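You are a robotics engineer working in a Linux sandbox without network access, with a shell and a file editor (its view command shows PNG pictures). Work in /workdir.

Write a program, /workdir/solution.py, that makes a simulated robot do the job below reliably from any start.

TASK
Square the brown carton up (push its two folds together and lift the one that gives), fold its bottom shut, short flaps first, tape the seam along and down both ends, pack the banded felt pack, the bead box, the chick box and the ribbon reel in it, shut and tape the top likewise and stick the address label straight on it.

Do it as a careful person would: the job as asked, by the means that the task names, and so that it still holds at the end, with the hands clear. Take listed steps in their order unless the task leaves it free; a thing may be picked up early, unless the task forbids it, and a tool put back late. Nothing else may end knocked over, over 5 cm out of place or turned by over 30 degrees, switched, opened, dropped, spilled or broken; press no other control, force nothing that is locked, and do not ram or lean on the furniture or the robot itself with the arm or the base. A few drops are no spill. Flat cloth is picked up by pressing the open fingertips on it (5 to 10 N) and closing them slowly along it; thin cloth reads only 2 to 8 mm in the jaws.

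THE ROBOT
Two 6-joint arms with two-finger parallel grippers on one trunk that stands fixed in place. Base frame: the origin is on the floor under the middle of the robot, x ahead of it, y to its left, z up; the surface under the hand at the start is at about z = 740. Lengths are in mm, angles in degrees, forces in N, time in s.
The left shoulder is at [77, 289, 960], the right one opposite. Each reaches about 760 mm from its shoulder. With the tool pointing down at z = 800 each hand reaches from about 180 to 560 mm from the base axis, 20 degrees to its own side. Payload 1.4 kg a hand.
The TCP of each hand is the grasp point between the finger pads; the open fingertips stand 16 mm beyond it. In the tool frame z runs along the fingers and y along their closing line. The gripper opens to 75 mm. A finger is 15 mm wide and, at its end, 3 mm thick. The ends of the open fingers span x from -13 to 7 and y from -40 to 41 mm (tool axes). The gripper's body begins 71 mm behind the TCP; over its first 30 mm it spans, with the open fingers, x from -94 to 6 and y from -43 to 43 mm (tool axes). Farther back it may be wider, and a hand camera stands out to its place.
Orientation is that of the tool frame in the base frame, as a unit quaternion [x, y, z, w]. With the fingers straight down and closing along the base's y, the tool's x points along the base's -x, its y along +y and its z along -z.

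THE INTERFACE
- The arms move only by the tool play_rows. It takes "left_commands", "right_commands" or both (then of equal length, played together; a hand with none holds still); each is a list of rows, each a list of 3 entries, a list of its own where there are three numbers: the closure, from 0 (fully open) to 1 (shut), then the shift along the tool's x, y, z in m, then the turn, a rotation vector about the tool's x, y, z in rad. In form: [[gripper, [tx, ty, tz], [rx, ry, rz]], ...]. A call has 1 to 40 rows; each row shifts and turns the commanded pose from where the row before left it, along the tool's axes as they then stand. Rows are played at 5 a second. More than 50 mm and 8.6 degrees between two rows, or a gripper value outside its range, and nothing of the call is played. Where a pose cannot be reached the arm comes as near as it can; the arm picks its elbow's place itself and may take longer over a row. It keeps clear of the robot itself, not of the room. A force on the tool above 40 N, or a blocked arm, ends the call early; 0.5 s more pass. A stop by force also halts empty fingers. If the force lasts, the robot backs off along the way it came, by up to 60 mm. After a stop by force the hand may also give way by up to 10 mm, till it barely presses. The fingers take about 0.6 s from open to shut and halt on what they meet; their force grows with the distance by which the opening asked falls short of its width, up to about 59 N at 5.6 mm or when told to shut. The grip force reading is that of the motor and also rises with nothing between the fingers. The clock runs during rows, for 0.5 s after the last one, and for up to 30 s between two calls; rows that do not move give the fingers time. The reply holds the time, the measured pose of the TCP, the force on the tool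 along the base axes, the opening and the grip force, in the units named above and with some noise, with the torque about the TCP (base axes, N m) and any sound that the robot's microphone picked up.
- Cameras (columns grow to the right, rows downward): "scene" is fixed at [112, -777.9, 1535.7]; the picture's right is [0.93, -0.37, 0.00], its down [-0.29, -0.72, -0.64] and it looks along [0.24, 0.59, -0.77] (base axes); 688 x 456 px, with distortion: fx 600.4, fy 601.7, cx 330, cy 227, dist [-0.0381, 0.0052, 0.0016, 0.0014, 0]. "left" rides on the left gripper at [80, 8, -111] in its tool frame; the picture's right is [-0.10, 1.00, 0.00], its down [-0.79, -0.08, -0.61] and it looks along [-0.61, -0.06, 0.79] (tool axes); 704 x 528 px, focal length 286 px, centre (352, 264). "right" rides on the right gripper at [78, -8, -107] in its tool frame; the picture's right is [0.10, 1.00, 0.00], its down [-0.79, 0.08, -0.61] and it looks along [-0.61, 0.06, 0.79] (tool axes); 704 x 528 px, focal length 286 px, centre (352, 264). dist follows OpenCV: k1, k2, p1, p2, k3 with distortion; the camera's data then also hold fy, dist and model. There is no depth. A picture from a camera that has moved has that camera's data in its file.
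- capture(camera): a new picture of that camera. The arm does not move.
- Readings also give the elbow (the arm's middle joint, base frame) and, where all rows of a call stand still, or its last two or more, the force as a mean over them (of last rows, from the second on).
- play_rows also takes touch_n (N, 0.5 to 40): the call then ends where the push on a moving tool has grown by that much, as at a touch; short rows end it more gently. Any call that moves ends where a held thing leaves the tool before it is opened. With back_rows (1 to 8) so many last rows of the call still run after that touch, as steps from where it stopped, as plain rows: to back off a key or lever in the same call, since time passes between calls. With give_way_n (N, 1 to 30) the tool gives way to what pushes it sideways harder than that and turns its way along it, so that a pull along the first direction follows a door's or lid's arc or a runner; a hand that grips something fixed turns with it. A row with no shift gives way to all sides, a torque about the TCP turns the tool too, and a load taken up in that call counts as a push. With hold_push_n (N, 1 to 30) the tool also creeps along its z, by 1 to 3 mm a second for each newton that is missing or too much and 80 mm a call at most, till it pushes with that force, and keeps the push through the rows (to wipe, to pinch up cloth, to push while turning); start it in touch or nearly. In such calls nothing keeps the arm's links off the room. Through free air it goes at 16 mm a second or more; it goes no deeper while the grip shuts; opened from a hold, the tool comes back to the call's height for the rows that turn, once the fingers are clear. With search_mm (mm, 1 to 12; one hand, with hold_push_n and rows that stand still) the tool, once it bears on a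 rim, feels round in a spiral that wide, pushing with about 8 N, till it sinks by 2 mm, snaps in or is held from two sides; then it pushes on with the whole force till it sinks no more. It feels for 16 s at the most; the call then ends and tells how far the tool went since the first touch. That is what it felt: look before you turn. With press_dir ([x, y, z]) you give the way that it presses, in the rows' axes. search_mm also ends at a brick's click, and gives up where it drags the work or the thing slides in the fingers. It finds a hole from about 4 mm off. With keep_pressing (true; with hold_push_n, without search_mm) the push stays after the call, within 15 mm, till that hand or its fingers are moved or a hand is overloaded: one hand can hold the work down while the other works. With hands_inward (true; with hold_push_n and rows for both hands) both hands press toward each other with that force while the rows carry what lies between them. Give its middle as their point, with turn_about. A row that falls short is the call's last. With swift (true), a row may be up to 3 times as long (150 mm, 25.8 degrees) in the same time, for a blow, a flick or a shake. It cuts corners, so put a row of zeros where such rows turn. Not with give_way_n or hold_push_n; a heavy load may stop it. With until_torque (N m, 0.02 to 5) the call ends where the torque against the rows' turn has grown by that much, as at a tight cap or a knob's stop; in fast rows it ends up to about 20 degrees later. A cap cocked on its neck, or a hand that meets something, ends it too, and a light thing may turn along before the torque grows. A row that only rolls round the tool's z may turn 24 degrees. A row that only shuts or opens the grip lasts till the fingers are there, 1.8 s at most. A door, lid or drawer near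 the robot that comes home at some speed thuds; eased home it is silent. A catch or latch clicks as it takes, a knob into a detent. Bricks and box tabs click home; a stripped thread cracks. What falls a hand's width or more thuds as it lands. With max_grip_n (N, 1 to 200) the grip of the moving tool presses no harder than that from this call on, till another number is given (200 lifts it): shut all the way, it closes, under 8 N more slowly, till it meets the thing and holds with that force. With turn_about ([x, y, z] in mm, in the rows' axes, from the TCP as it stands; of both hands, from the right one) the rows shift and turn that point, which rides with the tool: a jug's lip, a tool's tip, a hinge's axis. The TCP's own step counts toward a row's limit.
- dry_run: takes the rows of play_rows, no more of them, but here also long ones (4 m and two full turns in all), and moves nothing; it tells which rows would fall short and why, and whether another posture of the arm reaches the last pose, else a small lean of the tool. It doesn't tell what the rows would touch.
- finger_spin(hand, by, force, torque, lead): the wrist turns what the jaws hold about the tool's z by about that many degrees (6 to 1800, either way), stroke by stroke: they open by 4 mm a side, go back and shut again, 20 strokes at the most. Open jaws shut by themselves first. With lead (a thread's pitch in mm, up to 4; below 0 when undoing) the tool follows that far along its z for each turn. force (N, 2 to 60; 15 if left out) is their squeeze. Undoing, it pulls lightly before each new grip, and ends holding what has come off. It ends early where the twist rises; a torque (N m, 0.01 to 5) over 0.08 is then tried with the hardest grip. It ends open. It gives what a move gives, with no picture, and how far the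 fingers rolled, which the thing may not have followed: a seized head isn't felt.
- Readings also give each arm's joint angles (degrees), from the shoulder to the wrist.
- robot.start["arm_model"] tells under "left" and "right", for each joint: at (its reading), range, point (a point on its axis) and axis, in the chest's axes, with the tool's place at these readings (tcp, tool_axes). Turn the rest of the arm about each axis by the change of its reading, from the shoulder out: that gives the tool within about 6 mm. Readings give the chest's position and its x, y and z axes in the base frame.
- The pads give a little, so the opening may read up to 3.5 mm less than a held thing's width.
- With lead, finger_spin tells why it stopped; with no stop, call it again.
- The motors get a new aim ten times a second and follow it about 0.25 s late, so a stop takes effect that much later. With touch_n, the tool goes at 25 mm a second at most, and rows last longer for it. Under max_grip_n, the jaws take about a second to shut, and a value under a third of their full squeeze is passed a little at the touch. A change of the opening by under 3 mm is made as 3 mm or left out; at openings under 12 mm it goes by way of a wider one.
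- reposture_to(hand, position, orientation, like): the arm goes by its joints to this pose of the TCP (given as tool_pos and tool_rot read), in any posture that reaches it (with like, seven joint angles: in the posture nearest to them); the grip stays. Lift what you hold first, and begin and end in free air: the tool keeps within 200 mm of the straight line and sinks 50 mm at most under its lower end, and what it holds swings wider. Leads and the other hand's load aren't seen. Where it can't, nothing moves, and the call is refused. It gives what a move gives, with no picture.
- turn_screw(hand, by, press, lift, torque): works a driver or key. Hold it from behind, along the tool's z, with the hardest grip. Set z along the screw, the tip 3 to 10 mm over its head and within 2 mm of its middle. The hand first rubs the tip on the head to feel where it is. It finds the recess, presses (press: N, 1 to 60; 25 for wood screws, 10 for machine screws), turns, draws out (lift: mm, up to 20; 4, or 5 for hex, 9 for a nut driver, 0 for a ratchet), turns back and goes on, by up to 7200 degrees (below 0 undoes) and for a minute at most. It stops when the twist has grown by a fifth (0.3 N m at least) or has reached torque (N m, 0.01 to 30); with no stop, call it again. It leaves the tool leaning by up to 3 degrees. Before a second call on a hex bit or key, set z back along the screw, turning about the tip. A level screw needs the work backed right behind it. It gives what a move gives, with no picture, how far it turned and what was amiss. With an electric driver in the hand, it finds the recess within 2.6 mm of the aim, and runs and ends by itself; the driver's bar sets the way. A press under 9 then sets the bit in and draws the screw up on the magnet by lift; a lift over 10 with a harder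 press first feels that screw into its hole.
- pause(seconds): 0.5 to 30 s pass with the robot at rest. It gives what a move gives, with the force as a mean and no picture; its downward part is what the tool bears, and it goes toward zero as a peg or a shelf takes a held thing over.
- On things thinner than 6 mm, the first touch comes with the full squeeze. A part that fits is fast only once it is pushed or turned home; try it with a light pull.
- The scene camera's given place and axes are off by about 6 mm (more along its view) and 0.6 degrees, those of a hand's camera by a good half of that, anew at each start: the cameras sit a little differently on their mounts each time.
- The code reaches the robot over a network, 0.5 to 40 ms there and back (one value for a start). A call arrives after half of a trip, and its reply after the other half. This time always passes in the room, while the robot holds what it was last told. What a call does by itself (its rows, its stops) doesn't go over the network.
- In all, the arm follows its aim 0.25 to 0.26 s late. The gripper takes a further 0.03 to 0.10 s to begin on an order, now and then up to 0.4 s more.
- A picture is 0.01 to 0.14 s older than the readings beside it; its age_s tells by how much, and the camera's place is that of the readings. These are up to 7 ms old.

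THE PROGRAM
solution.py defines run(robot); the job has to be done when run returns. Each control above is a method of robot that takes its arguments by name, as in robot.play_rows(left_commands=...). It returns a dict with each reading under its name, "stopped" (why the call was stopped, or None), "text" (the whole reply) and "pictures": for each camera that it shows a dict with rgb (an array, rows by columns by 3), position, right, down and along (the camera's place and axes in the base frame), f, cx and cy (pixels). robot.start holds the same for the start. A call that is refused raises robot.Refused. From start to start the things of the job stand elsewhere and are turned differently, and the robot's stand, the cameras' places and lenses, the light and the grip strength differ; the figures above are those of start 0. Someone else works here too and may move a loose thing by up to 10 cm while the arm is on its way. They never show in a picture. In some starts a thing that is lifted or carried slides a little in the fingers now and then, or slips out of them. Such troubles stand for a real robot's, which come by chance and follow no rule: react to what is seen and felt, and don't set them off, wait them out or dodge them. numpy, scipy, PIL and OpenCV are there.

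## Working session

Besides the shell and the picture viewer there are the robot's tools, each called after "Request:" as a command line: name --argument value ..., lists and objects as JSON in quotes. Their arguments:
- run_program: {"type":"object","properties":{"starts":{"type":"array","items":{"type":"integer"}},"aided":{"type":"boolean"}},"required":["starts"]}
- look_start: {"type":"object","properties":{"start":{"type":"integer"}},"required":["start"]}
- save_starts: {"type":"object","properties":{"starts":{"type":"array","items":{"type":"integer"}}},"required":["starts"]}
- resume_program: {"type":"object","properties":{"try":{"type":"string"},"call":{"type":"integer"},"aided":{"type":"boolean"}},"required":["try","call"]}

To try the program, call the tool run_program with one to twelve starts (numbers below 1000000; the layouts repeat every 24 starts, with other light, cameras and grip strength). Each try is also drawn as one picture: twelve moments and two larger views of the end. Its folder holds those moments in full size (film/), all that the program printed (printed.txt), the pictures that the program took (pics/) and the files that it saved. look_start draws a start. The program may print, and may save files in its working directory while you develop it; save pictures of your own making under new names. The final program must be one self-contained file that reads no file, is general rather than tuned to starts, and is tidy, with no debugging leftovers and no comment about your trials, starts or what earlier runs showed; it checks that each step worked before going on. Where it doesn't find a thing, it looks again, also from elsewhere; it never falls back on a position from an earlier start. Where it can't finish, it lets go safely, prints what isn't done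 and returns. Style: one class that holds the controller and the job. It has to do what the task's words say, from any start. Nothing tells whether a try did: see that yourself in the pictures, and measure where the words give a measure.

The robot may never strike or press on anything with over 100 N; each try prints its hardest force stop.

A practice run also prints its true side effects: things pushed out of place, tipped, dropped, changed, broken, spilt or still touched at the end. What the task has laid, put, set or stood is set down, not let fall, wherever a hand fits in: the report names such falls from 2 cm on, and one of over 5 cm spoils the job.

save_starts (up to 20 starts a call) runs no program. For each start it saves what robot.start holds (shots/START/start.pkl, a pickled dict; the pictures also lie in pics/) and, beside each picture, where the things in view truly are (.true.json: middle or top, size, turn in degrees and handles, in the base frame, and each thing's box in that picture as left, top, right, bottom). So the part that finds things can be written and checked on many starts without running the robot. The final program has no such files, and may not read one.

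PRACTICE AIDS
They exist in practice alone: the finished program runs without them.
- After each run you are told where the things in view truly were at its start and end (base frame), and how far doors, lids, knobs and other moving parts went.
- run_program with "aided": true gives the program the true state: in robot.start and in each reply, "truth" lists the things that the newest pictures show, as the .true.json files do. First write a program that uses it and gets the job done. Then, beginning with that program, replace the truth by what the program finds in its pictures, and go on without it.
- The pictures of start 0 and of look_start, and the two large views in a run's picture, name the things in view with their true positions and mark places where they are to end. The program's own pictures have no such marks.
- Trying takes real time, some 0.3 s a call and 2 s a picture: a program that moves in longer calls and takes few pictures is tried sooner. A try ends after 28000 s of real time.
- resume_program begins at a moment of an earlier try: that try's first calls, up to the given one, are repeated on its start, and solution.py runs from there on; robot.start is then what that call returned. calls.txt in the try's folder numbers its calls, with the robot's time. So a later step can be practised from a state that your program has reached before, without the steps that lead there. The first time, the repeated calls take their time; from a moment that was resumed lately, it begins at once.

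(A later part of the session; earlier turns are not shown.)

```bash
cd /workdir; cat > sq.py <<'E'
from x3 import *
def squeeze(g,steps,dh=0,fine=True):
    flat=on_table(g.places['flat carton']); O,B=flat
    W=g.squaring(flat,[(2,0,0,14,0)]*3,dict.fromkeys(SIDE,vec(55,20,-11)))
    H={h:g.pose(h,point=GAUGE_TIP[h])[0][2]-g.pose(h,W[h]['q'][2],GAUGE_TIP[h])[0][2]-11 for h in SIDE}; H['right']+=dh
    W=g.squaring(flat,[(d,p,l,0,0) for d,p,l in steps],H)
    for k,s in enumerate(steps):
        g.follow(W,[k],deg=2.5); g.snap('scene','s%d'%k); T=g.T
        print(s,*['%s %s F%s'%(h[0],f1(B.T@(g.pose(h,None,GAUGE_TIP[h])[0]-O)),f0(B.T@g.push(h,GAUGE_TIP[h]))) for h in SIDE],'lean %.0f'%arctan(g.pose('right')[1][:,2]@-B[:,0],-g.pose('right')[1][2,2]),
              [ '%.1f'%T[n]['now'] for n in('brown carton left wall','brown carton right wall') if n in g.fresh][:1],'z',[ (n[13:14],T[n]['centre'][2]) for n in('brown carton','brown carton back wall','brown carton right wall') if n in g.fresh])
    return H
STEPS=((2,0,-3),(2,3,-3),(2,6,-2),(2,12,0),(2,18,1),(5,18,1),(9,18,1),(13,14,1),(20,9,0),(30,6,0))
E
cat > solution.py <<'E'
import sys; sys.path.insert(0,'/workdir')
from sq import *
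@guarded
def run(robot):
    g=Dev(robot,None,at=(115,112,58)); squeeze(g,STEPS)
E
```

```text
(no output)
```

Request:
resume_program --try "115_start58" --call 112 --aided true

```text
start 58: the program ran to its end; ended at 230 s after 20 calls; force stops 0; side effects: post carton is still touched; post carton back is still touched; post carton left is still touched; picture: runs/116_start58/film.png
truly, at the start (base frame, mm): brown carton middle [374.0, -277.0, 742.0], turned -98.0 degrees; banded felt pack middle [258.0, 103.0, 753.0], turned -178.0 degrees; brown carton inside top [333.0, -271.0, 818.0], turned -98.0 degrees; bead box middle [517.0, -132.0, 754.0], turned 26.0 degrees; chick box middle [393.0, -88.0, 757.0], turned -112.0 degrees; ribbon reel middle [366.0, 30.0, 752.0], turned -42.0 degrees; address label middle [488.0, 5.0, 815.0], turned -90.0 degrees; brown carton back wall middle [354.0, -425.0, 751.0], turned to 178.0 degrees (shut 90.0, open 0.0); brown carton back bottom flap middle [269.0, -414.0, 751.0], turned to 0.0 degrees (shut 90.0, open 0.0); brown carton left wall middle [379.0, -242.0, 748.0], turned to 2.0 degrees (shut 90.0, open 0.0); brown carton front bottom flap middle [289.0, -265.0, 742.0], turned to 0.0 degrees (shut 90.0, open 0.0); brown carton right wall middle [350.0, -460.0, 744.0], turned to 2.0 degrees (shut 90.0, open 0.0); brown carton back top flap middle [440.0, -437.0, 751.0], turned to 0.0 degrees (shut 90.0, open 0.0); brown carton left bottom flap middle [297.0, -231.0, 748.0], turned to 0.0 degrees (shut 90.0, open 0.0); brown carton right bottom flap middle [268.0, -449.0, 744.0], turned to -0.0 degrees (shut 90.0, open 0.0); brown carton front top flap middle [460.0, -288.0, 742.0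], turned to 0.0 degrees (shut 90.0, open 0.0)
truly, at the end (base frame, mm): brown carton middle [353.0, -256.0, 752.0], turned -92.0 degrees; banded felt pack middle [258.0, 103.0, 753.0], turned -178.0 degrees; brown carton inside top [311.0, -248.0, 829.0], turned -92.0 degrees; chick box middle [482.0, 167.0, 757.0], turned -90.0 degrees; ribbon reel middle [241.0, -13.0, 752.0], turned -94.0 degrees; address label middle [488.0, 5.0, 815.0], turned -90.0 degrees; brown carton left wall middle [354.0, -217.0, 769.0], turned to 12.9 degrees (shut 90.0, open 0.0); brown carton right wall middle [347.0, -438.0, 787.0], turned to 12.9 degrees (shut 90.0, open 0.0); brown carton left bottom flap middle [272.0, -215.0, 769.0], turned to 0.3 degrees (shut 90.0, open 0.0); brown carton left top flap middle [437.0, -220.0, 770.0], turned to 0.0 degrees (shut 90.0, open 0.0); brown carton right bottom flap middle [265.0, -435.0, 786.0], turned to -0.0 degrees (shut 90.0, open 0.0); brown carton back wall middle [348.0, -398.0, 803.0], turned to 167.1 degrees (shut 90.0, open 0.0); brown carton right top flap middle [429.0, -440.0, 787.0], turned to -0.1 degrees (shut 90.0, open 0.0); brown carton front bottom flap middle [267.0, -253.0, 752.0], turned to 0.0 degrees (shut 90.0, open 0.0); brown carton back bottom flap middle [262.0, -395.0, 803.0], turned to 0.0 degrees (shut 90.0, open 0.0); brown carton front top flap middle [439.0, -259.0, 753.0], turned to 0.0 degrees (shut 90.0, open 0.0)
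truly, parts that move: brown carton back wall turns from 90 (shut) to 0 (open) degrees: 178 at the start, 165.6 to 178 on the way, 167.1 at the end; brown carton back bottom flap turns from 90 (shut) to 0 (open) degrees: 0 at the start, 0 to 0 on the way, 0 at the end; brown carton left wall turns from 90 (shut) to 0 (open) degrees: 2 at the start, 2 to 14.4 on the way, 12.9 at the end; brown carton front bottom flap turns from 90 (shut) to 0 (open) degrees: 0 at the start, 0 to 0 on the way, 0 at the end; brown carton right wall turns from 90 (shut) to 0 (open) degrees: 2 at the start, 2 to 14.4 on the way, 12.9 at the end; brown carton back top flap turns from 90 (shut) to 0 (open) degrees: 0 at the start, 0 to 0.5 on the way, 0.5 at the end; brown carton left bottom flap turns from 90 (shut) to 0 (open) degrees: 0 at the start, 0 to 0.4 on the way, 0.3 at the end; brown carton right bottom flap turns from 90 (shut) to 0 (open) degrees: -0 at the start, -0 to -0 on the way, -0 at the end
```

```bash
cd /workdir; cat runs/116_start58/log.txt | cut -c1-170
```

```text
(2, 0, -3) l [-121.8 -2.4 1.5] F[3 0 -5] r [273.5 1.7 8.1] F[-2 0 -5] lean 23 ['2.0'] z [('', 742.0), ('b', 751.0), ('r', 744.0)]
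(2, 3, -3) l [-104.8 0.6 3.6] F[2 -0 -2] r [266.1 1.7 8.4] F[-4 -0 -4] lean 23 ['2.0'] z [('', 742.0), ('b', 751.0), ('r', 744.0)]
(2, 6, -2) l [-103.1 0.6 4.0] F[4 -0 -2] r [258.3 0.8 9.3] F[-6 -0 -3] lean 25 ['2.0'] z [('', 742.0), ('b', 751.0), ('r', 744.0)]
(2, 12, 0) l [-101.3 0.9 4.4] F[10 -0 -2] r [255.9 0.8 9.9] F[-11 -0 -1] lean 25 ['2.0'] z [('', 742.0), ('b', 751.0), ('r', 744.0)]
(2, 18, 1) l [-99.5 1.2 6.2] F[16 -0 -2] r [252.5 -1.8 9.6] F[-17 -0 1] lean 26 ['2.0'] z [('', 742.0), ('b', 751.0), ('r', 744.0)]
(5, 18, 1) l [-99.6 1.2 5.9] F[16 -0 -2] r [253.5 -0.9 15.2] F[-17 0 1] lean 26 ['3.9'] z [('', 742.0), ('b', 756.0), ('r', 747.0)]
(9, 18, 1) l [-99.7 1.2 5.8] F[16 -0 -2] r [252.5 -1.6 25.3] F[-17 0 1] lean 26 ['7.8'] z [('', 742.0), ('b', 766.0), ('r', 752.0)]
(13, 14, 1) l [-101.5 1.0 4.8] F[12 -0 -2] r [252.4 -2.1 34.1] F[-13 0 1] lean 26 ['11.2'] z [('', 742.0), ('b', 775.0), ('r', 756.0)]
(20, 9, 0) l [-103.0 0.7 3.5] F[7 0 -2] r [251.0 -1.9 48.6] F[-8 0 1] lean 25 ['14.4'] z [('', 744.0), ('b', 788.0), ('r', 766.0)]
(30, 6, 0) l [-104.5 0.8 4.0] F[5 0 -3] r [248.0 -2.7 72.8] F[-7 1 -0] lean 23 ['12.9'] z [('', 752.0), ('b', 803.0)]
```

```bash
cd /workdir; cat > solution.py <<'E'
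import sys; sys.path.insert(0,'/workdir')
from sq import *
@guarded
def run(robot):
    g=Dev(robot,None,at=(115,112,58)); squeeze(g,STEPS[:7]+((13,17,1),(20,15,1),(30,13,0),(45,10,0),(60,7,0),(70,5,0),(80,4,0),(88,4,0),(96,4,0)))
E
```

```text
(no output)
```

Request:
resume_program --try "115_start58" --call 112 --aided true

```text
start 58: the program ran to its end; ended at 237 s after 32 calls; force stops 0; side effects: post carton right is still touched; post carton back is still touched; post carton left is still touched; picture: runs/117_start58/film.png
truly, at the start (base frame, mm): brown carton middle [374.0, -277.0, 742.0], turned -98.0 degrees; banded felt pack middle [258.0, 103.0, 753.0], turned -178.0 degrees; brown carton inside top [333.0, -271.0, 818.0], turned -98.0 degrees; bead box middle [517.0, -132.0, 754.0], turned 26.0 degrees; chick box middle [393.0, -88.0, 757.0], turned -112.0 degrees; ribbon reel middle [366.0, 30.0, 752.0], turned -42.0 degrees; address label middle [488.0, 5.0, 815.0], turned -90.0 degrees; brown carton back wall middle [354.0, -425.0, 751.0], turned to 178.0 degrees (shut 90.0, open 0.0); brown carton back bottom flap middle [269.0, -414.0, 751.0], turned to 0.0 degrees (shut 90.0, open 0.0); brown carton left wall middle [379.0, -242.0, 748.0], turned to 2.0 degrees (shut 90.0, open 0.0); brown carton front bottom flap middle [289.0, -265.0, 742.0], turned to 0.0 degrees (shut 90.0, open 0.0); brown carton right wall middle [350.0, -460.0, 744.0], turned to 2.0 degrees (shut 90.0, open 0.0); brown carton back top flap middle [440.0, -437.0, 751.0], turned to 0.0 degrees (shut 90.0, open 0.0); brown carton left bottom flap middle [297.0, -231.0, 748.0], turned to 0.0 degrees (shut 90.0, open 0.0); brown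 carton right bottom flap middle [268.0, -449.0, 744.0], turned to -0.0 degrees (shut 90.0, open 0.0); brown carton front top flap middle [460.0, -288.0, 742.0], turned to 0.0 degrees (shut 90.0, open 0.0)
truly, at the end (base frame, mm): brown carton middle [348.0, -256.0, 750.0], turned -91.0 degrees; banded felt pack middle [258.0, 103.0, 753.0], turned -178.0 degrees; brown carton inside top [306.0, -261.0, 826.0], turned -91.0 degrees; ribbon reel middle [241.0, -13.0, 752.0], turned -94.0 degrees; address label middle [488.0, 5.0, 815.0], turned -90.0 degrees; brown carton left wall middle [349.0, -132.0, 833.0], turned to 104.2 degrees (shut 90.0, open 0.0); brown carton right wall middle [346.0, -355.0, 818.0], turned to 104.2 degrees (shut 90.0, open 0.0); brown carton left bottom flap middle [267.0, -131.0, 833.0], turned to 0.3 degrees (shut 90.0, open 0.0); brown carton right bottom flap middle [264.0, -353.0, 818.0], turned to -0.0 degrees (shut 90.0, open 0.0); brown carton left top flap middle [432.0, -133.0, 833.0], turned to 0.0 degrees (shut 90.0, open 0.0); brown carton right top flap middle [429.0, -356.0, 818.0], turned to -0.1 degrees (shut 90.0, open 0.0); brown carton back wall middle [348.0, -230.0, 901.0], turned to 75.8 degrees (shut 90.0, open 0.0); brown carton back bottom flap middle [262.0, -229.0, 901.0], turned to 0.0 degrees (shut 90.0, open 0.0); brown carton front bottom flap middle [261.0, -255.0, 751.0], turned to 1.3 degrees (shut 90.0, open 0.0); brown carton front top flap middle [434.0, -257.0, 750.0], turned to 0.0 degrees (shut 90.0, open 0.0); brown carton back top flap middle [434.0, -231.0, 901.0], turned to 0.5 degrees (shut 90.0, open 0.0)
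truly, parts that move: brown carton back wall turns from 90 (shut) to 0 (open) degrees: 178 at the start, 75.8 to 178 on the way, 75.8 at the end; brown carton back bottom flap turns from 90 (shut) to 0 (open) degrees: 0 at the start, 0 to 0 on the way, 0 at the end; brown carton left wall turns from 90 (shut) to 0 (open) degrees: 2 at the start, 2 to 104.2 on the way, 104.2 at the end; brown carton front bottom flap turns from 90 (shut) to 0 (open) degrees: 0 at the start, 0 to 1.4 on the way, 1.3 at the end; brown carton right wall turns from 90 (shut) to 0 (open) degrees: 2 at the start, 2 to 104.2 on the way, 104.2 at the end; brown carton back top flap turns from 90 (shut) to 0 (open) degrees: 0 at the start, 0 to 0.5 on the way, 0.5 at the end; brown carton left bottom flap turns from 90 (shut) to 0 (open) degrees: 0 at the start, 0 to 0.4 on the way, 0.3 at the end; brown carton right bottom flap turns from 90 (shut) to 0 (open) degrees: -0 at the start, -0 to -0 on the way, -0 at the end
```

```bash
cd /workdir; tail -9 runs/117_start58/log.txt | cut -c1-150
```

```text
(13, 17, 1) l [-100.2 1.3 5.6] F[15 -0 -2] r [251.5 -2.6 35.1] F[-16 0 0] lean 26 ['11.6'] z [('', 742.0), ('b', 776.0), ('r', 757.0)]
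(20, 15, 1) l [-101.3 1.0 4.8] F[13 -0 -2] r [246.9 -2.7 53.5] F[-14 0 -1] lean 26 ['19.0'] z [('', 742.0), ('b', 794.0), ('r', 766.0)]
(30, 13, 0) l [-102.4 1.0 5.2] F[11 0 -2] r [234.9 -5.5 80.6] F[-12 1 -4] lean 26 ['30.8'] z [('', 742.0), ('b', 822.0), ('r', 780.0)]
(45, 10, 0) l [-103.7 1.3 6.2] F[8 0 -3] r [209.4 -8.3 114.4] F[-9 2 -6] lean 26 ['47.0'] z [('', 743.0), ('b', 856.0), ('r', 798.0)]
(60, 7, 0) l [-104.3 1.7 7.3] F[5 -0 1] r [177.1 -5.7 138.8] F[-6 1 -6] lean 26 ['63.7'] z [('', 743.0), ('b', 881.0), ('r', 810.0)]
(70, 5, 0) l [-105.7 0.8 8.6] F[2 -0 3] r [156.0 -4.6 148.4] F[-4 1 -5] lean 26 ['73.1'] z [('', 744.0), ('b', 890.0), ('r', 814.0)]
(80, 4, 0) l [-106.3 -2.4 12.4] F[0 -0 3] r [130.5 -3.0 155.1] F[-3 1 -5] lean 26 ['84.5'] z [('', 746.0), ('b', 899.0), ('r', 818.0)]
(88, 4, 0) l [-106.7 -3.0 14.8] F[-1 -0 3] r [108.0 -3.0 157.6] F[-3 1 -5] lean 27 ['94.0'] z [('', 748.0), ('b', 901.0), ('r', 819.0)]
(96, 4, 0) l [-108.3 -2.7 18.4] F[-1 -0 2] r [84.4 -3.7 156.1] F[-2 1 -4] lean 27 ['104.2'] z [('', 750.0), ('b', 901.0), ('r', 818.0)]
```

```bash
cd /workdir; python3 - <<'E'
from ed import *
sub(40,"""        steps = [(deg, push, lift, 0, 0) for deg, push, lift in (
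            (2, 0, -3), (2, 3, -3), (2, 6, -2), (2, 12, 0), (2, 18, 1), (5, 18, 1), (9, 18, 1), (13, 14, 1), (20, 9, 0),
            (30, 6, 0), (45, 4, 0), (60, 4, 0))]""","""        steps = [(deg, push * (1 + self.attempt / 10), lift, 0, 0) for deg, push, lift in (
            (2, 0, -3), (2, 3, -3), (2, 6, -2), (2, 12, 0), (2, 18, 1), (5, 18, 1), (9, 18, 1), (13, 17, 1), (20, 15, 1),
            (30, 12, 0), (45, 9, 0), (60, 6, 0))]""")
E
cat src/85_label.py src/80_pack.py src/27_goods.py; sed -n '/step 19/,$p' runs/115_start56/log.txt | cut -c1-150 | head -24
```

```text
    # ------------------------------------------------------------------ the label

    def label_goal(self):
        """The label's middle on the carton and its axes; the end by which it is held lies to the left."""
        centre, axes = self.box
        return centre + axes @ LABEL_SPOT, axes @ turn(Z, -90)

    def lay_knots(self, grips, pitch):
        """Knots at which the drooping label's free end comes down on its place and the rest follows."""
        length, blocks = 2 * LABEL[1] - PINCH, self.surroundings("carton") + [whole_carton(self.box, (2, 2))]
        steps = [(1, 45), (1, 6), (0.75, 0), (0.5, 0), (0.25, 0), (0, 0)]
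        slopes = [7 + share * (pitch + DROOP - 7) for share, _ in steps]
        places = [times(LABEL[1] - length * cos(slope), Y) + times(length * sin(slope) + height, Z) for slope, (_, height) in zip(slopes, steps)]
        places += [places[-1] + step for step in (vec(0, -25, 6), vec(0, -60, 45))]
        return [{**label_knot(self.label_goal(), grips, pitch, place, blocks), "dislike": (pitch - 28) / 5} for place in places]

    def take_label(self):
        """The left hand pinches the end of the label that stands out of the feeder, and draws it off."""
        swivel, side, pitch, later = combinations(range(-30, 31, 10), (1, -1), (10, 20, 30, 40), (30, 38))
        grips = turn(Z, swivel) @ frame(Y, times(side, X))

        def planner():
            origin, axes = on_table(self.places["feeder"])
            knots = [label_knot((origin + axes @ LABEL_PLACE, axes), grips, pitch, (PINCH - LABEL[1]) * Y + height * Z
                                + apply(turn(X, -pitch), -back * Y), self.surroundings("feeder label"))
                     for back, height in ((70, 10), (25, 0), (0, 0), (30, 12), (85, 55))]
            knots[0]["dislike"] = np.abs(swivel) / 10 + np.abs(pitch - 20) / 10
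            return {"left": self.plan("left", knots + self.lay_knots(grips, later), TIP, 0, PARKED, rigid=True, touching=True)}

        ways = self.approach("feeder", lambda: {hand: way and {**way, "opening": 34} for hand, way in planner().items()})
        self.follow(ways, [1])
        self.settle("left", ways["left"]["q"][2])
        self.jaws("left", 0)
        self.hold("left", "label", grips[ways["left"]["index"]][None], LABEL_BALLS)
        self.follow(ways, [3, 4])

    def plan_dabs(self, spots, opening, beside):
        """A way on which the right hand's two fingertips press the label on at these spots along it, one by one."""
        (centre, axes), blocks = self.label_goal(), self.surroundings("carton") + [whole_carton(self.box, (2, 2))]
        lean, side = combinations(range(-30, 31, 5), (1, -1))
        tool = axes @ turn(X, lean) @ frame(-Z, times(side, Y))
        steps = [(spots[0], 45, 0)] + [(along, *step) for along in spots for step in ((7, 0), (0, 6), (7, 0))] + [(spots[-1], 45, 0)]
        knots = [dict(place=centre + along * axes[:, 1] + times(height + 7.5 * np.abs(sin(lean)), Z), axes=tool, force=-force * Z,
                      blocks=blocks, dislike=np.abs(lean) / 100) for along, height, force in steps]
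        return self.plan("right", knots, TIP, opening, beside, rigid=True, touching=True)

    def dab(self, spots, opening, lift=True):
        way = self.plan_dabs(spots, opening, self.angles("left"))
        if way is None:
            raise NoWay("the right hand finds no way to press the label on")
        self.arrive({"right": way})
        self.follow({"right": way}, range(1, len(way["q"]) - (0 if lift else 2)))
        return way

    def stick_label(self):
        """Lay the label on the carton; the right hand holds it down while the left one lets go, and presses it all over."""
        (_, grip), pitch = self.held["left"], vec(30, 38)
        ways = self.approach("carton", lambda: {"left": self.plan(
            "left", self.lay_knots(grip, pitch), TIP, 0, PARKED, rigid=True, touching=True)})
        self.settle("left", ways["left"]["q"][1])
        self.follow(ways, range(2, 6), mm=5)
        self.lose("left")
        way = self.dab((50, 38, 26, 14), 22, lift=False)
        self.let_go("left", 14)
        self.follow(ways, [6, 7], mm=5)
        self.follow({"right": way}, [-2, -1])
        self.park("left")
        self.dab((2, -10, -22, -34, -44, -52), 22)
        self.dab(np.linspace(-51, 51, 9), 58)

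    def see_label(self):
        """The label's middle and turn on the carton's top, or None if it doesn't show there."""
        white = np.nanmax(np.nan_to_num(self.on_top(self.locate("carton")), nan=0.19), 0) < 0.2
        contours = cv2.findContours(np.uint8(white), cv2.RETR_EXTERNAL, cv2.CHAIN_APPROX_NONE)[0]
        contour = max(contours, key=cv2.contourArea, default=None)
        if contour is None or cv2.contourArea(contour) < LABEL[0] * LABEL[1] / 2:
            return None
        (across, along), _, angle = cv2.minAreaRect(contour)
        return vec(2 * along - 104, 2 * across - 74, (angle + 45) % 90 - 45)

    def label(self):
        if self.held["left"] or not self.attempt or self.see_label() is None:
            if not self.held["left"]:
                self.take_label()
            self.stick_label()
        else:
            self.dab(np.linspace(51, -51, 9), 40)
        place = self.see_label()
        if place is None:
            raise Trouble("the label doesn't show on the carton")
        if abs(place[2]) > 8:
            print(f"The label sits {abs(place[2]):.0f} degrees askew.")

    # ------------------------------------------------------------------ the goods

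    def plan_pick(self, hand, name, place, lean):
        """A way down to a thing, which the jaws take across its width; the hand leans by so much at the most."""
        centre, axes, half = bulk(name, place)[name]
        slanted = lean > 0
        tilt, roll, spin, aside = combinations(np.arange(-lean, lean + 1, 4), range(-20, 21, 10) if slanted else (0,), spins(half),
                                               (-1, 0, 1) if slanted and half[0] > half[1] else (0,))
        tool = axes @ turn(Z, spin) @ DOWN @ turn(Y, tilt) @ turn(X, roll)
        tip = TIP + times(np.where(half[0] > half[1], 9, 2), X)
        depth = np.minimum(13 + np.abs(roll) / 2 + np.abs(tilt) / 10, 2 * half[2] - 5 - np.abs(roll) / 2 - 10 * np.abs(sin(tilt)))
        place = centre + times(half[2] - depth, Z) + times(aside * (half[0] - 17), axes[:, 0])
        knots = [dict(place=place + times(height, unit(Z - tool[:, :, 2])), axes=tool, blocks=self.surroundings(name),
                      dislike=np.abs(tilt) / 6 + np.abs(roll) / 3 + 6 * np.abs(aside)) for height in (80, 40, 0)]
        return self.plan(hand, knots, tip, min(2 * half[1] + 22, STROKE), PARKED, rigid=True, touching=True)

    def grip_on(self, hand, name, q):
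        """The pose that a thing takes in the tool's frame when the jaws shut on it at these joint angles."""
        position, tool = self.pose(hand, q)
        return tool.T @ (self.blocks[name][0] - position) * vec(1, 0, 1), frame(tool[2] * vec(1, 0, 1), X + 0.01 * Z)

    def pick(self, hand, name, lean):
        """Take a thing and lift it."""
        way = self.approach(name, lambda: {hand: self.plan_pick(hand, name, self.places[name], lean)})[hand]
        self.follow({hand: way}, [1], mm=15)
        self.settle(hand, way["q"][2])
        half, (point, held) = GOODS[name], self.grip_on(hand, name, self.angles(hand))
        squeeze, least = (9, 2 * half[1] - 18) if name == "felt pack" else (20, 2 * half[2] - 4)
        if not least < self.jaws(hand, 0, max_grip_n=squeeze) < 2 * half[1] + 4:
            self.let_go(hand, way["opening"])
            self.follow({hand: way}, [1, 0], mm=20)
            raise Trouble(f"the fingers missed the {name}")
        balls, self.way_back = filled(half), way
        self.hold(hand, name, (point, held), np.column_stack([point + balls[:, :3] @ held.T, balls[:, 3]]))
        self.follow({hand: way}, [1, 0], mm=20)

    def plan_set(self, hand, name, grip, place):
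        """A way on which a held thing comes down on the table."""
        (point, held), (centre, axes, half) = grip, bulk(name, place)[name]
        knots = [dict(place=centre + height * Z, axes=axes @ turn(Z, spins(half)) @ held.T, blocks=self.surroundings("table", name))
                 for height in (70, 20, 0)]
        return self.plan(hand, knots, point, 2 * half[1] + 14, PARKED, rigid=True)

    def pickers(self, name, place):
        """The ways of those hands that can take a thing at a place nearly as well as either, the best first."""
        ways = {hand: self.plan_pick(hand, name, place, MOST_LEAN) for hand in SIDE}
        hands = sorted(filter(ways.get, SIDE), key=lambda hand: ways[hand]["cost"])
        return {hand: ways[hand] for hand in hands if ways[hand]["cost"] < ways[hands[0]]["cost"] + 6 + 10 * self.attempt}

    def draw_clear(self, name, takeable):
        """Press on a thing that the jaws can't get at, and draw it to a place nearby at which they can."""
        others = [footprint(block) for block in self.surroundings("table", "back", name)]
        tools, push = ATTITUDES[ATTITUDES[:, 2, 2] < -cos(55)], 12 if name == "gun" else 5

        def room(place):
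            blocks = bulk(name, place).values()
            return min(min(block_gaps(spots(block), others).min(), self.ashore(block) or -99) for block in blocks)

        def planner():
            start = self.places[name]
            centre, _, half = next(iter(bulk(name, start).values()))
            shifts = [length * heading(deg) for length in (60, 100, 140, 180) for deg in (180, 150, 210, 120, 240, 90, 270, 30, 330)]
            for shift in shifts:
                if min(room(start + share * shift) for share in (0.3, 0.6, 1)) > min(room(start), 15) - 2 and takeable(start + 0.7 * shift):
                    knots = [press_knot(centre + share * shift + (half[2] + height) * Z, Z, force, self.within_reach(name), tools)
                             for share, height, force in ((0, 60, 0), (0, 4, 0), (0, 0, push), (0.5, 0, push), (1, 0, push), (0.9, 4, 0), (0.9, 60, 0))]
                    return self.best_hand(lambda hand: self.plan(hand, knots, TIP, 0, PARKED, touching=True))
            raise NoWay(f"the {name} lies out of reach")

        self.follow(self.approach(name, planner), range(1, 7))
        self.locate(name)

    def move_thing(self, name, places):
        """Take a thing to the first of some places that a hand can bring it to."""
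        grips = {hand: self.grip_on(hand, name, way["q"][2]) for hand, way in self.pickers(name, self.places[name]).items()}
        if not grips:
            return self.draw_clear(name, lambda place: self.pickers(name, place))
        for place in places:
            for hand, grip in grips.items():
                if self.plan_set(hand, name, grip, place):
                    self.pick(hand, name, MOST_LEAN)
                    return self.set_down(hand, chain([place], places))
        raise NoWay(f"there is no room for the {name}")

    def set_down(self, hand, places):
        """Set a held thing down at the first of some places that the hand can reach, else where it was taken."""
        name, grip = self.held[hand]
        ways = ((self.plan_set(hand, name, grip, place), place) for place in places)
        way, place = next((pair for pair in ways if pair[0]), (self.way_back, self.places[name]))
        self.park(OTHER[hand])
        self.arrive({hand: {**way, "opening": 0}})
        self.follow({hand: way}, [1], mm=15)
        self.settle(hand, way["q"][2])
        self.let_go(hand, way["opening"])
        self.note(name, place)
        self.follow({hand: way}, [1, 0], mm=20)

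    def plan_stow(self, box, name, grip):
        """A way on which the right hand lowers a thing into the carton.

        The short flaps will sweep both ends of the carton, so the things lie in two stacks across its middle. The
        hand nearly fills the carton; it leans so as to reach the sides.
        """
        (centre, axes), (point, held), half = box, grip, GOODS[name]
        side, out, under = STOWAGE[name]
        floor = TABLE + FLOOR + (2 * GOODS[under][2] if under else 0)
        last = axes @ turn(X, side * 18) @ frame(-Z, -X)
        place = vec(*centre[:2], floor + 3 + np.abs(last[2] @ held) @ half) + axes @ vec(6, side * out, 0) - last @ (point * Z)
        blocks = self.surroundings("carton") + open_carton(box, dict.fromkeys(FLAPS, 0))
        knots = []
        for height in (205, 170, 135, 105, 80, 60, 40, 22, 0):
            pitch, ahead, back, rise = combinations(np.arange(0, height / 5 + 1, 5), np.arange(0, height / 6 + 1, 8),
                                                    np.linspace(0, min(5 + height / 3, out), 4), (0,) if height else (0, 3, 6, 9, 12))
            knots.append(dict(place=place + times(height + rise, Z) + times(ahead, axes[:, 0]) - times(side * back, axes[:, 1]),
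                              axes=axes @ turn(X, side * 18) @ turn(Y, -pitch) @ frame(-Z, -X), blocks=blocks,
                              dislike=rise / 3 + 3 * back * (height == 0)))
        way = self.plan("right", knots, 0 * Z, 2 * half[1] + 7, PARKED)
        return way and {**way, "opening": 0}

    def stow(self):
        name, grip = self.held["right"]
        ways = self.approach("carton", lambda: {"right": self.plan_stow(self.box, name, grip)})
        self.follow(ways, [1, 2], mm=16)
        trim = self.track(ways, range(3, 9), gain=0.5, most=4, mm=12)
        self.let_go("right", 2 * GOODS[name][1] + 7)
        self.forget(name)
        self.follow(ways, range(7, -1, -1), trim=trim, mm=16)

    def handovers(self, name):
        """Places beside the carton from which the right hand can take a thing upright."""
        for y, x, azimuth in zip(*combinations((-40, -70, -10, 20), (400, 370, 430), (-20, -45, 5, 30, -70))):
            if self.ashore(bulk(name, (x, y, azimuth))[name]) > 10 and self.plan_pick("right", name, (x, y, azimuth), 0):
                yield vec(x, y, azimuth)

    def shows_inside(self, name, view):
        """Whether a thing's colour shows inside the open carton."""
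        pixels = np.argwhere(view.mask(name))[:, ::-1]
        origin, axes = view.camera(self.error[view.hand])
        rays = view.rays(pixels) @ axes.T
        rim = origin + times((self.box[0][2] + HALF_HEIGHT - origin[2]) / rays[:, 2], rays)
        return (np.abs((rim - self.box[0]) @ self.box[1]) < OUTSIDE + 5 * Z).all(1).sum() > 120

    def look_inside(self, name):
        self.park("left")
        return self.shows_inside(name, *self.overview(self.box[0] + 20 * Z, ["right"], 0))

    def pack(self, name):
        if self.attempt and self.look_inside(name):
            return self.forget(name)
        self.bring(PACKING[:2], PACKING[2])
        for _ in range(3):
            if not self.plan_pick("right", name, self.places[name], 0):
                self.move_thing(name, chain(self.handovers(name), self.free_places(name, [], WORK)))
        self.pick("right", name, 0)
        self.stow()
        if not (self.shows_inside(name, self.view("right")) or self.look_inside(name)):
            self.note(name, self.places[name])
            raise Trouble(f"the {name} doesn't show in the carton")


# The goods: half their sizes, and for each its side of the carton, how far out it lies and what it lies on.
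GOODS = {"felt pack": vec(55.5, 26.5, 13), "bead box": vec(35, 22.5, 14), "chick box": vec(42.5, 20, 17.5),
         "ribbon reel": vec(27, 27, 12)}
STOWAGE = {"felt pack": (1, 31, None), "bead box": (1, 35, "felt pack"), "chick box": (-1, 37, None),
           "ribbon reel": (-1, 33, "chick box")}
FLOOR, MOST_LEAN, STORE = 7.0, 52, vec(370, 130)
DOWN = frame(-Z, X)


def filled(half):
    """Balls (x, y, z, radius) that fill a flat block."""
    reach = half[:2] - half[2]
    x, y = combinations(np.linspace(-reach[0], reach[0], 4), (-reach[1], reach[1]))
    return np.column_stack([x, y, 0 * x, 0 * x + half[2]])


def spins(half):
    """The turns after which a thing lies as before."""
    return np.arange(0, 360, 15 if half[0] == half[1] else 180)


# The label: how far the fingertips reach on to it, how much its free part droops, and its place on the carton.
PINCH, DROOP, LABEL_SPOT = 14.0, 13.0, vec(0, -28, HALF_HEIGHT + CARD / 2)
LABEL_BALLS = np.array([(x, y, z, 22) for x in (-25, 25) for y, z in ((0, 40), (-12, 95), (12, 95))], float)


def label_knot(label, grips, pitch, place, blocks):
    """A knot at which the fingertips hold the label by its faces, at a place in its level axes; the jaws slope down."""
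    centre, axes = label
    return dict(place=centre + apply(axes, place), axes=axes @ turn(X, -pitch) @ grips, blocks=blocks)
550 1033.7 == step 19 put the tape gun back cpu 1
553 1038.8    fit feeder 1 x1 0.96 [582 135 -115] d [-2 -0 0]
561 1052.1    fit carton 1 x1 0.98 [441 -109 0 1 90 90 90 90 90 90 90 90] d [2 0 0]
579 1109.6    fit carton 2 x1 0.94 [441 -110 0 0 90 90 90 90 90 90 90 90] d [1 -1 0]
579 1109.6 BOX [444 -119 790] az145  bbf:90 btf:90 ftf:90 ltf:90 rbf:90 rtf:92 rw:91
579 1109.6 label seen None
579 1109.6 label true [-47 278 25] yaw -85 [815.0, 816.0] True
Trouble while trying to stick the label on: the label doesn't show on the carton.
584 1112.3    fit carton 2 x1 0.95 [440 -110 -0 1 90 90 90 90 90 90 90 90] d [-1 -1 -0]
584 1112.3 BOX [444 -119 790] az145  bbf:90 btf:90 ftf:90 ltf:90 rbf:90 rtf:92 rw:91
587 1113.5    fit carton 2 x1 0.95 [440 -110 -0 0 90 90 90 90 90 90 90 90] d [0 -0 -0]
587 1113.5 BOX [444 -119 790] az145  bbf:90 btf:90 ftf:90 ltf:90 rbf:90 rtf:92 rw:91
587 1113.5 label seen None
587 1113.5 label true [-47 278 25] yaw -85 [815.0, 816.0] True
590 1118.1    fit feeder 1 x1 0.95 [581 136 -115] d [-1 1 0]
598 1131.7    fit carton 1 x1 0.97 [441 -110 -0 1 90 90 90 90 90 90 90 90] d [1 0 -0]
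616 1189.5    fit carton 2 x1 0.95 [440 -111 0 1 90 90 90 90 90 90 90 90] d [0 -0 0]
616 1189.5 BOX [444 -119 790] az145  bbf:90 btf:90 ftf:90 ltf:90 rbf:90 rtf:92 rw:91
616 1189.5 label seen None
616 1189.5 label true [-44 279 25] yaw -85 [815.0, 815.0] True
Trouble while trying to stick the label on: the label doesn't show on the carton.
621 1192.2    fit carton 2 x1 0.95 [440 -111 0 1 90 90 90 90 90 90 90 90] d [-0 0 0]
621 1192.2 BOX [444 -119 790] az145  bbf:90 btf:90 ftf:90 ltf:90 rbf:90 rtf:92 rw:91
624 1193.4    fit carton 2 x1 0.95 [441 -110 0 0 90 90 90 90 90 90 90 90] d [1 1 0]
```

```bash
cd /workdir; cat > tl.py <<'E'
"tl.py RUN START a b : left tip in the true label's frame"
import sys; sys.path.insert(0,'/workdir')
from x3 import *
r,k,a,b=map(int,sys.argv[1:5])
for c in range(a,b+1):
    try: st=load_state(r,c,k)
    except Exception as e: continue
    g=Dev(None,None,at=1); g.__dict__.update(st); rd=g.reading
    o,B=on_table(g.places['feeder']); o=o+B@LABEL_PLACE; p,R=g.pose('left',None,TIP); t=g.T.get('address label')
    print(c,'%.0f'%rd['t'],f1(B.T@(p-o)),'z',f2(B.T@R[:,2]),'y',f2(B.T@R[:,1]),'F',f1(B.T@g.push('left',TIP)),'w%.1f g%.0f'%(rd['left_grip_width'],rd['left_grip_force']),f1(g.error['left'][:9]-g.calibration['left'][:9]) if c==a else '',t['centre'],t['yaw'],rd.get('heard') or '')
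E
python3 tl.py 115 56 553 560; python3 tl.py 115 56 590 597; for k in 55 61 65; do n=$(grep 'fit feeder' runs/115_start$k/log.txt | tail -1 | awk '{print $1}'); echo $k; python3 tl.py 115 $k $((n+4)) $((n+6)); done; python3 vw.py 115 56 553:feeder 561 590:feeder
```

```text
553 1039 [-3.4 -91.5 58.2] z [-0.00 0.77 -0.64] y [0.00 -0.64 -0.77] F [-0.1 -0.2 0.3] w34.1 g0 [0.0 0.0 0.0 0.0 0.0 0.0 0.0 0.0 0.0] [562.0, 138.0, 815.0] -115.0 
554 1040 [2.1 -96.0 52.3] z [0.01 0.76 -0.65] y [0.01 -0.65 -0.76] F [-0.8 -2.4 2.3] w34.1 g0  [562.0, 138.0, 815.0] -115.0 
555 1042 [1.2 -64.2 18.4] z [0.00 0.77 -0.64] y [-0.00 -0.64 -0.77] F [0.6 3.3 -2.5] w34.1 g0  [562.0, 138.0, 815.0] -115.0 
556 1043 [2.1 -44.6 1.2] z [0.00 0.77 -0.64] y [-0.00 -0.64 -0.77] F [0.3 1.6 -1.3] w34.1 g0  [562.0, 138.0, 815.0] -115.0 
557 1044 [0.6 -43.1 0.3] z [0.00 0.77 -0.64] y [0.00 -0.64 -0.77] F [0.0 0.0 -0.1] w34.1 g0  [562.0, 138.0, 815.0] -115.0 
558 1045 [-3.4 -38.4 9.4] z [-0.01 0.79 -0.61] y [-0.00 -0.61 -0.79] F [0.7 1.4 -2.6] w0.0 g45  [566.0, 135.0, 815.0] -120.0 
559 1049 [-0.8 -104.7 111.9] z [-0.00 0.77 -0.63] y [0.00 -0.63 -0.77] F [-0.2 -1.9 0.8] w0.0 g44  [566.0, 135.0, 815.0] -120.0 
560 1052 [305.6 -14.2 142.5] z [0.15 0.85 -0.50] y [-0.08 -0.49 -0.87] F [-0.9 -1.7 1.2] w0.0 g45  [566.0, 135.0, 815.0] -120.0 
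590 1118 [3.3 -98.5 53.5] z [0.01 0.76 -0.65] y [-0.01 -0.65 -0.76] F [-0.1 0.2 -0.0] w34.1 g0 [0.0 0.0 0.0 0.0 0.0 0.0 0.0 0.0 0.0] [566.0, 135.0, 815.0] -120.0 
591 1119 [0.2 -98.2 54.1] z [0.01 0.77 -0.64] y [0.00 -0.64 -0.77] F [-0.1 0.8 -0.8] w34.1 g0  [566.0, 135.0, 815.0] -120.0 
592 1121 [-1.9 -62.6 17.9] z [-0.00 0.77 -0.64] y [0.00 -0.64 -0.77] F [0.5 2.4 -1.7] w34.1 g0  [566.0, 135.0, 815.0] -120.0 
593 1122 [-1.1 -43.9 1.7] z [-0.00 0.77 -0.64] y [0.00 -0.64 -0.77] F [0.5 2.2 -1.7] w34.1 g0  [566.0, 135.0, 815.0] -120.0 
594 1123 [-1.5 -43.2 0.9] z [-0.00 0.77 -0.64] y [0.00 -0.64 -0.77] F [0.3 1.0 -0.8] w34.1 g0  [566.0, 135.0, 815.0] -120.0 
595 1124 [-0.1 -44.4 -0.7] z [0.00 0.76 -0.65] y [-0.00 -0.65 -0.76] F [-0.1 0.3 0.1] w0.0 g42  [569.0, 134.0, 815.0] -120.0 
596 1128 [0.4 -102.9 110.6] z [-0.00 0.77 -0.64] y [0.00 -0.64 -0.77] F [-0.6 -3.9 2.6] w0.0 g43  [569.0, 134.0, 815.0] -120.0 
597 1132 [313.5 -16.5 140.6] z [0.15 0.86 -0.49] y [-0.08 -0.48 -0.87] F [-1.5 -3.2 1.2] w0.0 g43  [569.0, 134.0, 815.0] -120.0 
55
518 974 [-0.0 -43.6 -1.6] z [0.00 0.87 -0.50] y [0.01 -0.50 -0.87] F [-0.5 -1.0 0.3] w33.5 g0 [0.0 0.0 0.1 0.0 0.0 -0.0 -0.3 0.2 -0.1] [630.0, 37.0, 815.0] -92.0 
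519 975 [1.5 -40.1 6.7] z [0.01 0.88 -0.48] y [0.01 -0.48 -0.88] F [0.3 0.9 -0.9] w0.0 g50  [633.0, 35.0, 824.0] -91.0 
520 979 [-0.5 -114.1 96.3] z [0.01 0.86 -0.50] y [-0.01 -0.50 -0.86] F [-1.4 -3.1 2.1] w0.0 g50  [548.0, 40.0, 885.0] -91.0 
61
517 970 [0.7 -44.0 -1.3] z [0.00 0.77 -0.64] y [0.01 0.64 0.77] F [-0.1 -0.2 -0.0] w33.8 g0 [-0.1 0.0 0.1 0.0 -0.0 0.0 -0.0 0.2 -0.5] [538.0, 155.0, 815.0] -90.0 
518 971 [3.0 -37.9 14.9] z [0.00 0.79 -0.61] y [-0.02 0.61 0.79] F [-0.5 4.1 -4.5] w0.2 g52  [546.0, 155.0, 826.0] -88.0 
519 975 [0.5 -105.4 109.1] z [0.00 0.77 -0.64] y [0.00 0.64 0.77] F [0.3 -3.1 1.6] w0.0 g53  [463.0, 157.0, 889.0] -89.0 
65
541 1018 [-0.7 -41.2 0.2] z [0.17 0.85 -0.49] y [-0.00 0.50 0.87] F [-0.2 -1.1 0.5] w34.6 g0 [-0.0 0.1 0.0 0.0 -0.1 0.0 0.3 -0.0 -0.5] [590.0, 160.0, 815.0] -64.0 
542 1019 [1.5 -39.2 7.7] z [0.17 0.86 -0.47] y [-0.01 0.48 0.88] F [0.2 0.2 -1.4] w0.2 g54  [593.0, 159.0, 824.0] -65.0 
543 1023 [1.3 -116.7 92.5] z [0.18 0.85 -0.50] y [0.01 0.50 0.86] F [-0.7 -1.7 0.9] w0.2 g53  [513.0, 121.0, 881.0] -65.0 
```

View /workdir/v/o.png

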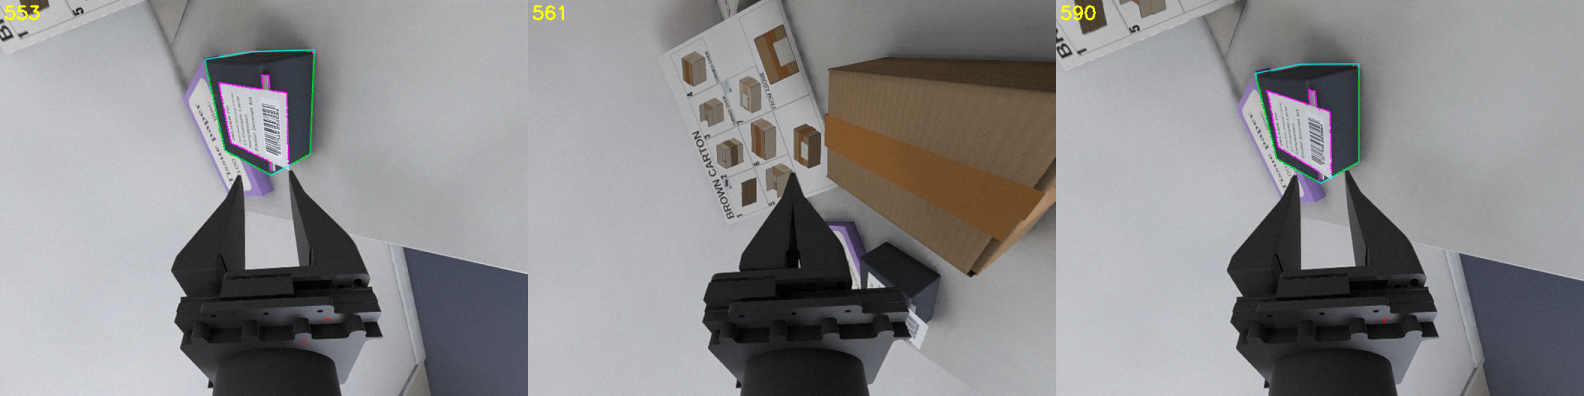

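```bash
cd /workdir; cat > lp.py <<'E'
from x3 import *
for k in range(24):
    g=Blind(k); g.survey([]); g.forget(*GOODS,'carton'); g.blocks["back"] = vec(g.places["feeder"][0] + 300, -100, 885), np.eye(3), vec(200, 500, 145)
    g.choose_work(TOP_WORK); g.expect(upright(*standing(g.work,141,50)),SHUT,SHUT)
    origin,axes=on_table(g.places['feeder']); out=[]
    for p in (10,20,25,30,35,40):
        swivel,side,pitch,later=combinations(range(-40,41,10),(1,-1),(p,),(30,38)); grips=turn(Z,swivel)@frame(Y,times(side,X))
        knots=[label_knot((origin+axes@LABEL_PLACE,axes),grips,pitch,(PINCH-LABEL[1])*Y+height*Z+apply(turn(X,-pitch),-back*Y),g.surroundings('feeder label')) for back,height in((70,10),(25,0),(0,0),(30,12),(85,55))]
        w=g.plan('left',knots+g.lay_knots(grips,later),TIP,0,PARKED,rigid=True,touching=True)
        out.append('%d:%s'%(p,'-' if not w else '%.0f(sw%d s%d m%.0f j%d)'%(w['cost'],swivel[w['index']],side[w['index']],margin(w['q'][:5]).min(),np.minimum(w['q'][:5]-LOWEST,HIGHEST-w['q'][:5]).min(0).argmin()+1)))
    print(k,f0(g.places['feeder']),*out)
E
python3 lp.py
```

```text
0 [518 106 -90] 10:- 20:25(sw0 s-1 m25 j4) 25:23(sw0 s-1 m28 j3) 30:21(sw0 s-1 m32 j3) 35:20(sw0 s-1 m36 j3) 40:19(sw0 s-1 m40 j3)
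1 [631 161 -90] 10:30(sw10 s-1 m10 j4) 20:18(sw10 s-1 m36 j4) 25:15(sw10 s-1 m42 j5) 30:14(sw10 s-1 m45 j5) 35:13(sw10 s-1 m48 j5) 40:13(sw0 s-1 m47 j6)
2 [598 152 -105] 10:57(sw30 s-1 m6 j4) 20:27(sw-40 s-1 m18 j6) 25:23(sw-40 s-1 m17 j6) 30:22(sw-40 s-1 m15 j6) 35:20(sw0 s-1 m29 j3) 40:18(sw10 s-1 m38 j6)
3 [517 57 -90] 10:- 20:25(sw-10 s-1 m24 j4) 25:22(sw-10 s-1 m31 j3) 30:20(sw-10 s-1 m34 j3) 35:19(sw-10 s-1 m38 j3) 40:18(sw-10 s-1 m42 j3)
4 [643 84 -116] 10:33(sw-40 s-1 m7 j4) 20:21(sw-40 s-1 m15 j6) 25:20(sw-40 s-1 m12 j6) 30:19(sw-10 s1 m33 j6) 35:18(sw-10 s1 m35 j6) 40:17(sw0 s-1 m32 j6)
5 [686 224 -90] 10:34(sw20 s-1 m15 j4) 20:21(sw10 s-1 m32 j4) 25:18(sw10 s-1 m39 j6) 30:16(sw10 s-1 m40 j6) 35:14(sw10 s-1 m42 j6) 40:14(sw10 s-1 m43 j6)
6 [641 116 -107] 10:45(sw20 s-1 m4 j4) 20:21(sw-40 s-1 m20 j6) 25:18(sw-40 s-1 m18 j6) 30:16(sw-40 s-1 m17 j6) 35:15(sw0 s-1 m32 j6) 40:14(sw10 s-1 m36 j6)
7 [661 36 -92] 10:47(sw-40 s-1 m3 j4) 20:19(sw-40 s-1 m22 j4) 25:14(sw-30 s-1 m36 j6) 30:11(sw0 s1 m13 j6) 35:10(sw-20 s-1 m42 j6) 40:10(sw-20 s-1 m43 j6)
8 [582 133 -115] 10:37(sw-40 s-1 m8 j6) 20:30(sw-10 s1 m24 j4) 25:26(sw-10 s1 m30 j3) 30:24(sw-10 s1 m35 j3) 35:22(sw-10 s1 m39 j3) 40:21(sw0 s1 m39 j3)
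9 [584 170 -101] 10:53(sw30 s-1 m8 j4) 20:30(sw-40 s-1 m14 j4) 25:25(sw10 s-1 m24 j3) 30:22(sw10 s-1 m28 j3) 35:20(sw10 s-1 m32 j3) 40:18(sw10 s-1 m38 j3)
10 [513 14 -89] 10:- 20:38(sw-30 s-1 m9 j4) 25:29(sw-30 s-1 m19 j4) 30:26(sw-30 s-1 m28 j3) 35:24(sw-30 s-1 m31 j3) 40:22(sw-30 s-1 m35 j3)
11 [675 159 -91] 10:31(sw10 s-1 m7 j4) 20:18(sw10 s-1 m32 j4) 25:14(sw10 s-1 m43 j6) 30:13(sw10 s-1 m45 j6) 35:12(sw10 s-1 m46 j6) 40:12(sw0 s-1 m44 j6)
12 [506 31 -89] 10:- 20:32(sw-20 s-1 m19 j4) 25:25(sw-20 s-1 m29 j3) 30:23(sw-20 s-1 m32 j3) 35:21(sw-20 s-1 m35 j3) 40:20(sw-20 s-1 m39 j3)
13 [565 165 -89] 10:42(sw20 s-1 m16 j4) 20:22(sw10 s-1 m29 j3) 25:19(sw10 s-1 m33 j3) 30:17(sw10 s-1 m37 j3) 35:16(sw10 s-1 m41 j3) 40:16(sw10 s-1 m46 j3)
14 [663 20 -90] 10:- 20:31(sw-10 s1 m16 j6) 25:15(sw-10 s1 m13 j6) 30:13(sw-10 s1 m11 j6) 35:11(sw-30 s-1 m45 j6) 40:11(sw-30 s-1 m47 j6)
15 [685 39 -103] 10:29(sw-40 s-1 m5 j4) 20:15(sw-20 s-1 m27 j4) 25:12(sw-10 s-1 m39 j6) 30:10(sw-10 s-1 m40 j6) 35:10(sw0 s-1 m44 j6) 40:11(sw0 s-1 m45 j6)
16 [687 33 -117] 10:23(sw-40 s-1 m23 j6) 20:16(sw-40 s-1 m18 j6) 25:15(sw-30 s-1 m21 j6) 30:14(sw0 s1 m32 j6) 35:13(sw0 s-1 m30 j6) 40:13(sw10 s-1 m32 j6)
17 [629 179 -64] 10:54(sw-30 s-1 m4 j4) 20:26(sw-30 s-1 m23 j4) 25:19(sw-10 s-1 m39 j5) 30:19(sw-20 s-1 m50 j3) 35:18(sw-20 s-1 m53 j3) 40:19(sw-30 s-1 m48 j3)
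18 [540 96 -104] 10:- 20:28(sw0 s-1 m12 j4) 25:23(sw0 s-1 m19 j3) 30:20(sw0 s-1 m22 j3) 35:18(sw0 s-1 m27 j3) 40:17(sw0 s-1 m33 j3)
19 [701 179 -97] 10:30(sw-40 s-1 m9 j4) 20:20(sw-40 s-1 m24 j6) 25:17(sw-40 s-1 m24 j6) 30:15(sw0 s-1 m34 j6) 35:13(sw0 s-1 m34 j6) 40:13(sw10 s-1 m38 j6)
20 [622 51 -90] 10:- 20:23(sw-30 s-1 m16 j4) 25:18(sw-30 s-1 m27 j4) 30:15(sw-30 s-1 m36 j4) 35:12(sw-20 s-1 m46 j3) 40:12(sw-20 s-1 m48 j6)
21 [571 110 -84] 10:- 20:32(sw-10 s1 m9 j4) 25:25(sw-30 s-1 m16 j4) 30:22(sw-30 s-1 m22 j3) 35:19(sw-20 s-1 m32 j3) 40:16(sw-20 s-1 m37 j3)
22 [634 78 -90] 10:- 20:20(sw-30 s-1 m17 j4) 25:16(sw-30 s-1 m28 j4) 30:13(sw0 s1 m12 j6) 35:11(sw-20 s-1 m42 j6) 40:11(sw-20 s-1 m44 j6)
23 [638 91 -64] 10:- 20:84(sw-30 s1 m12 j6) 25:50(sw-20 s1 m2 j6) 30:36(sw-40 s-1 m44 j4) 35:24(sw-40 s-1 m51 j4) 40:22(sw-30 s-1 m59 j6)
```

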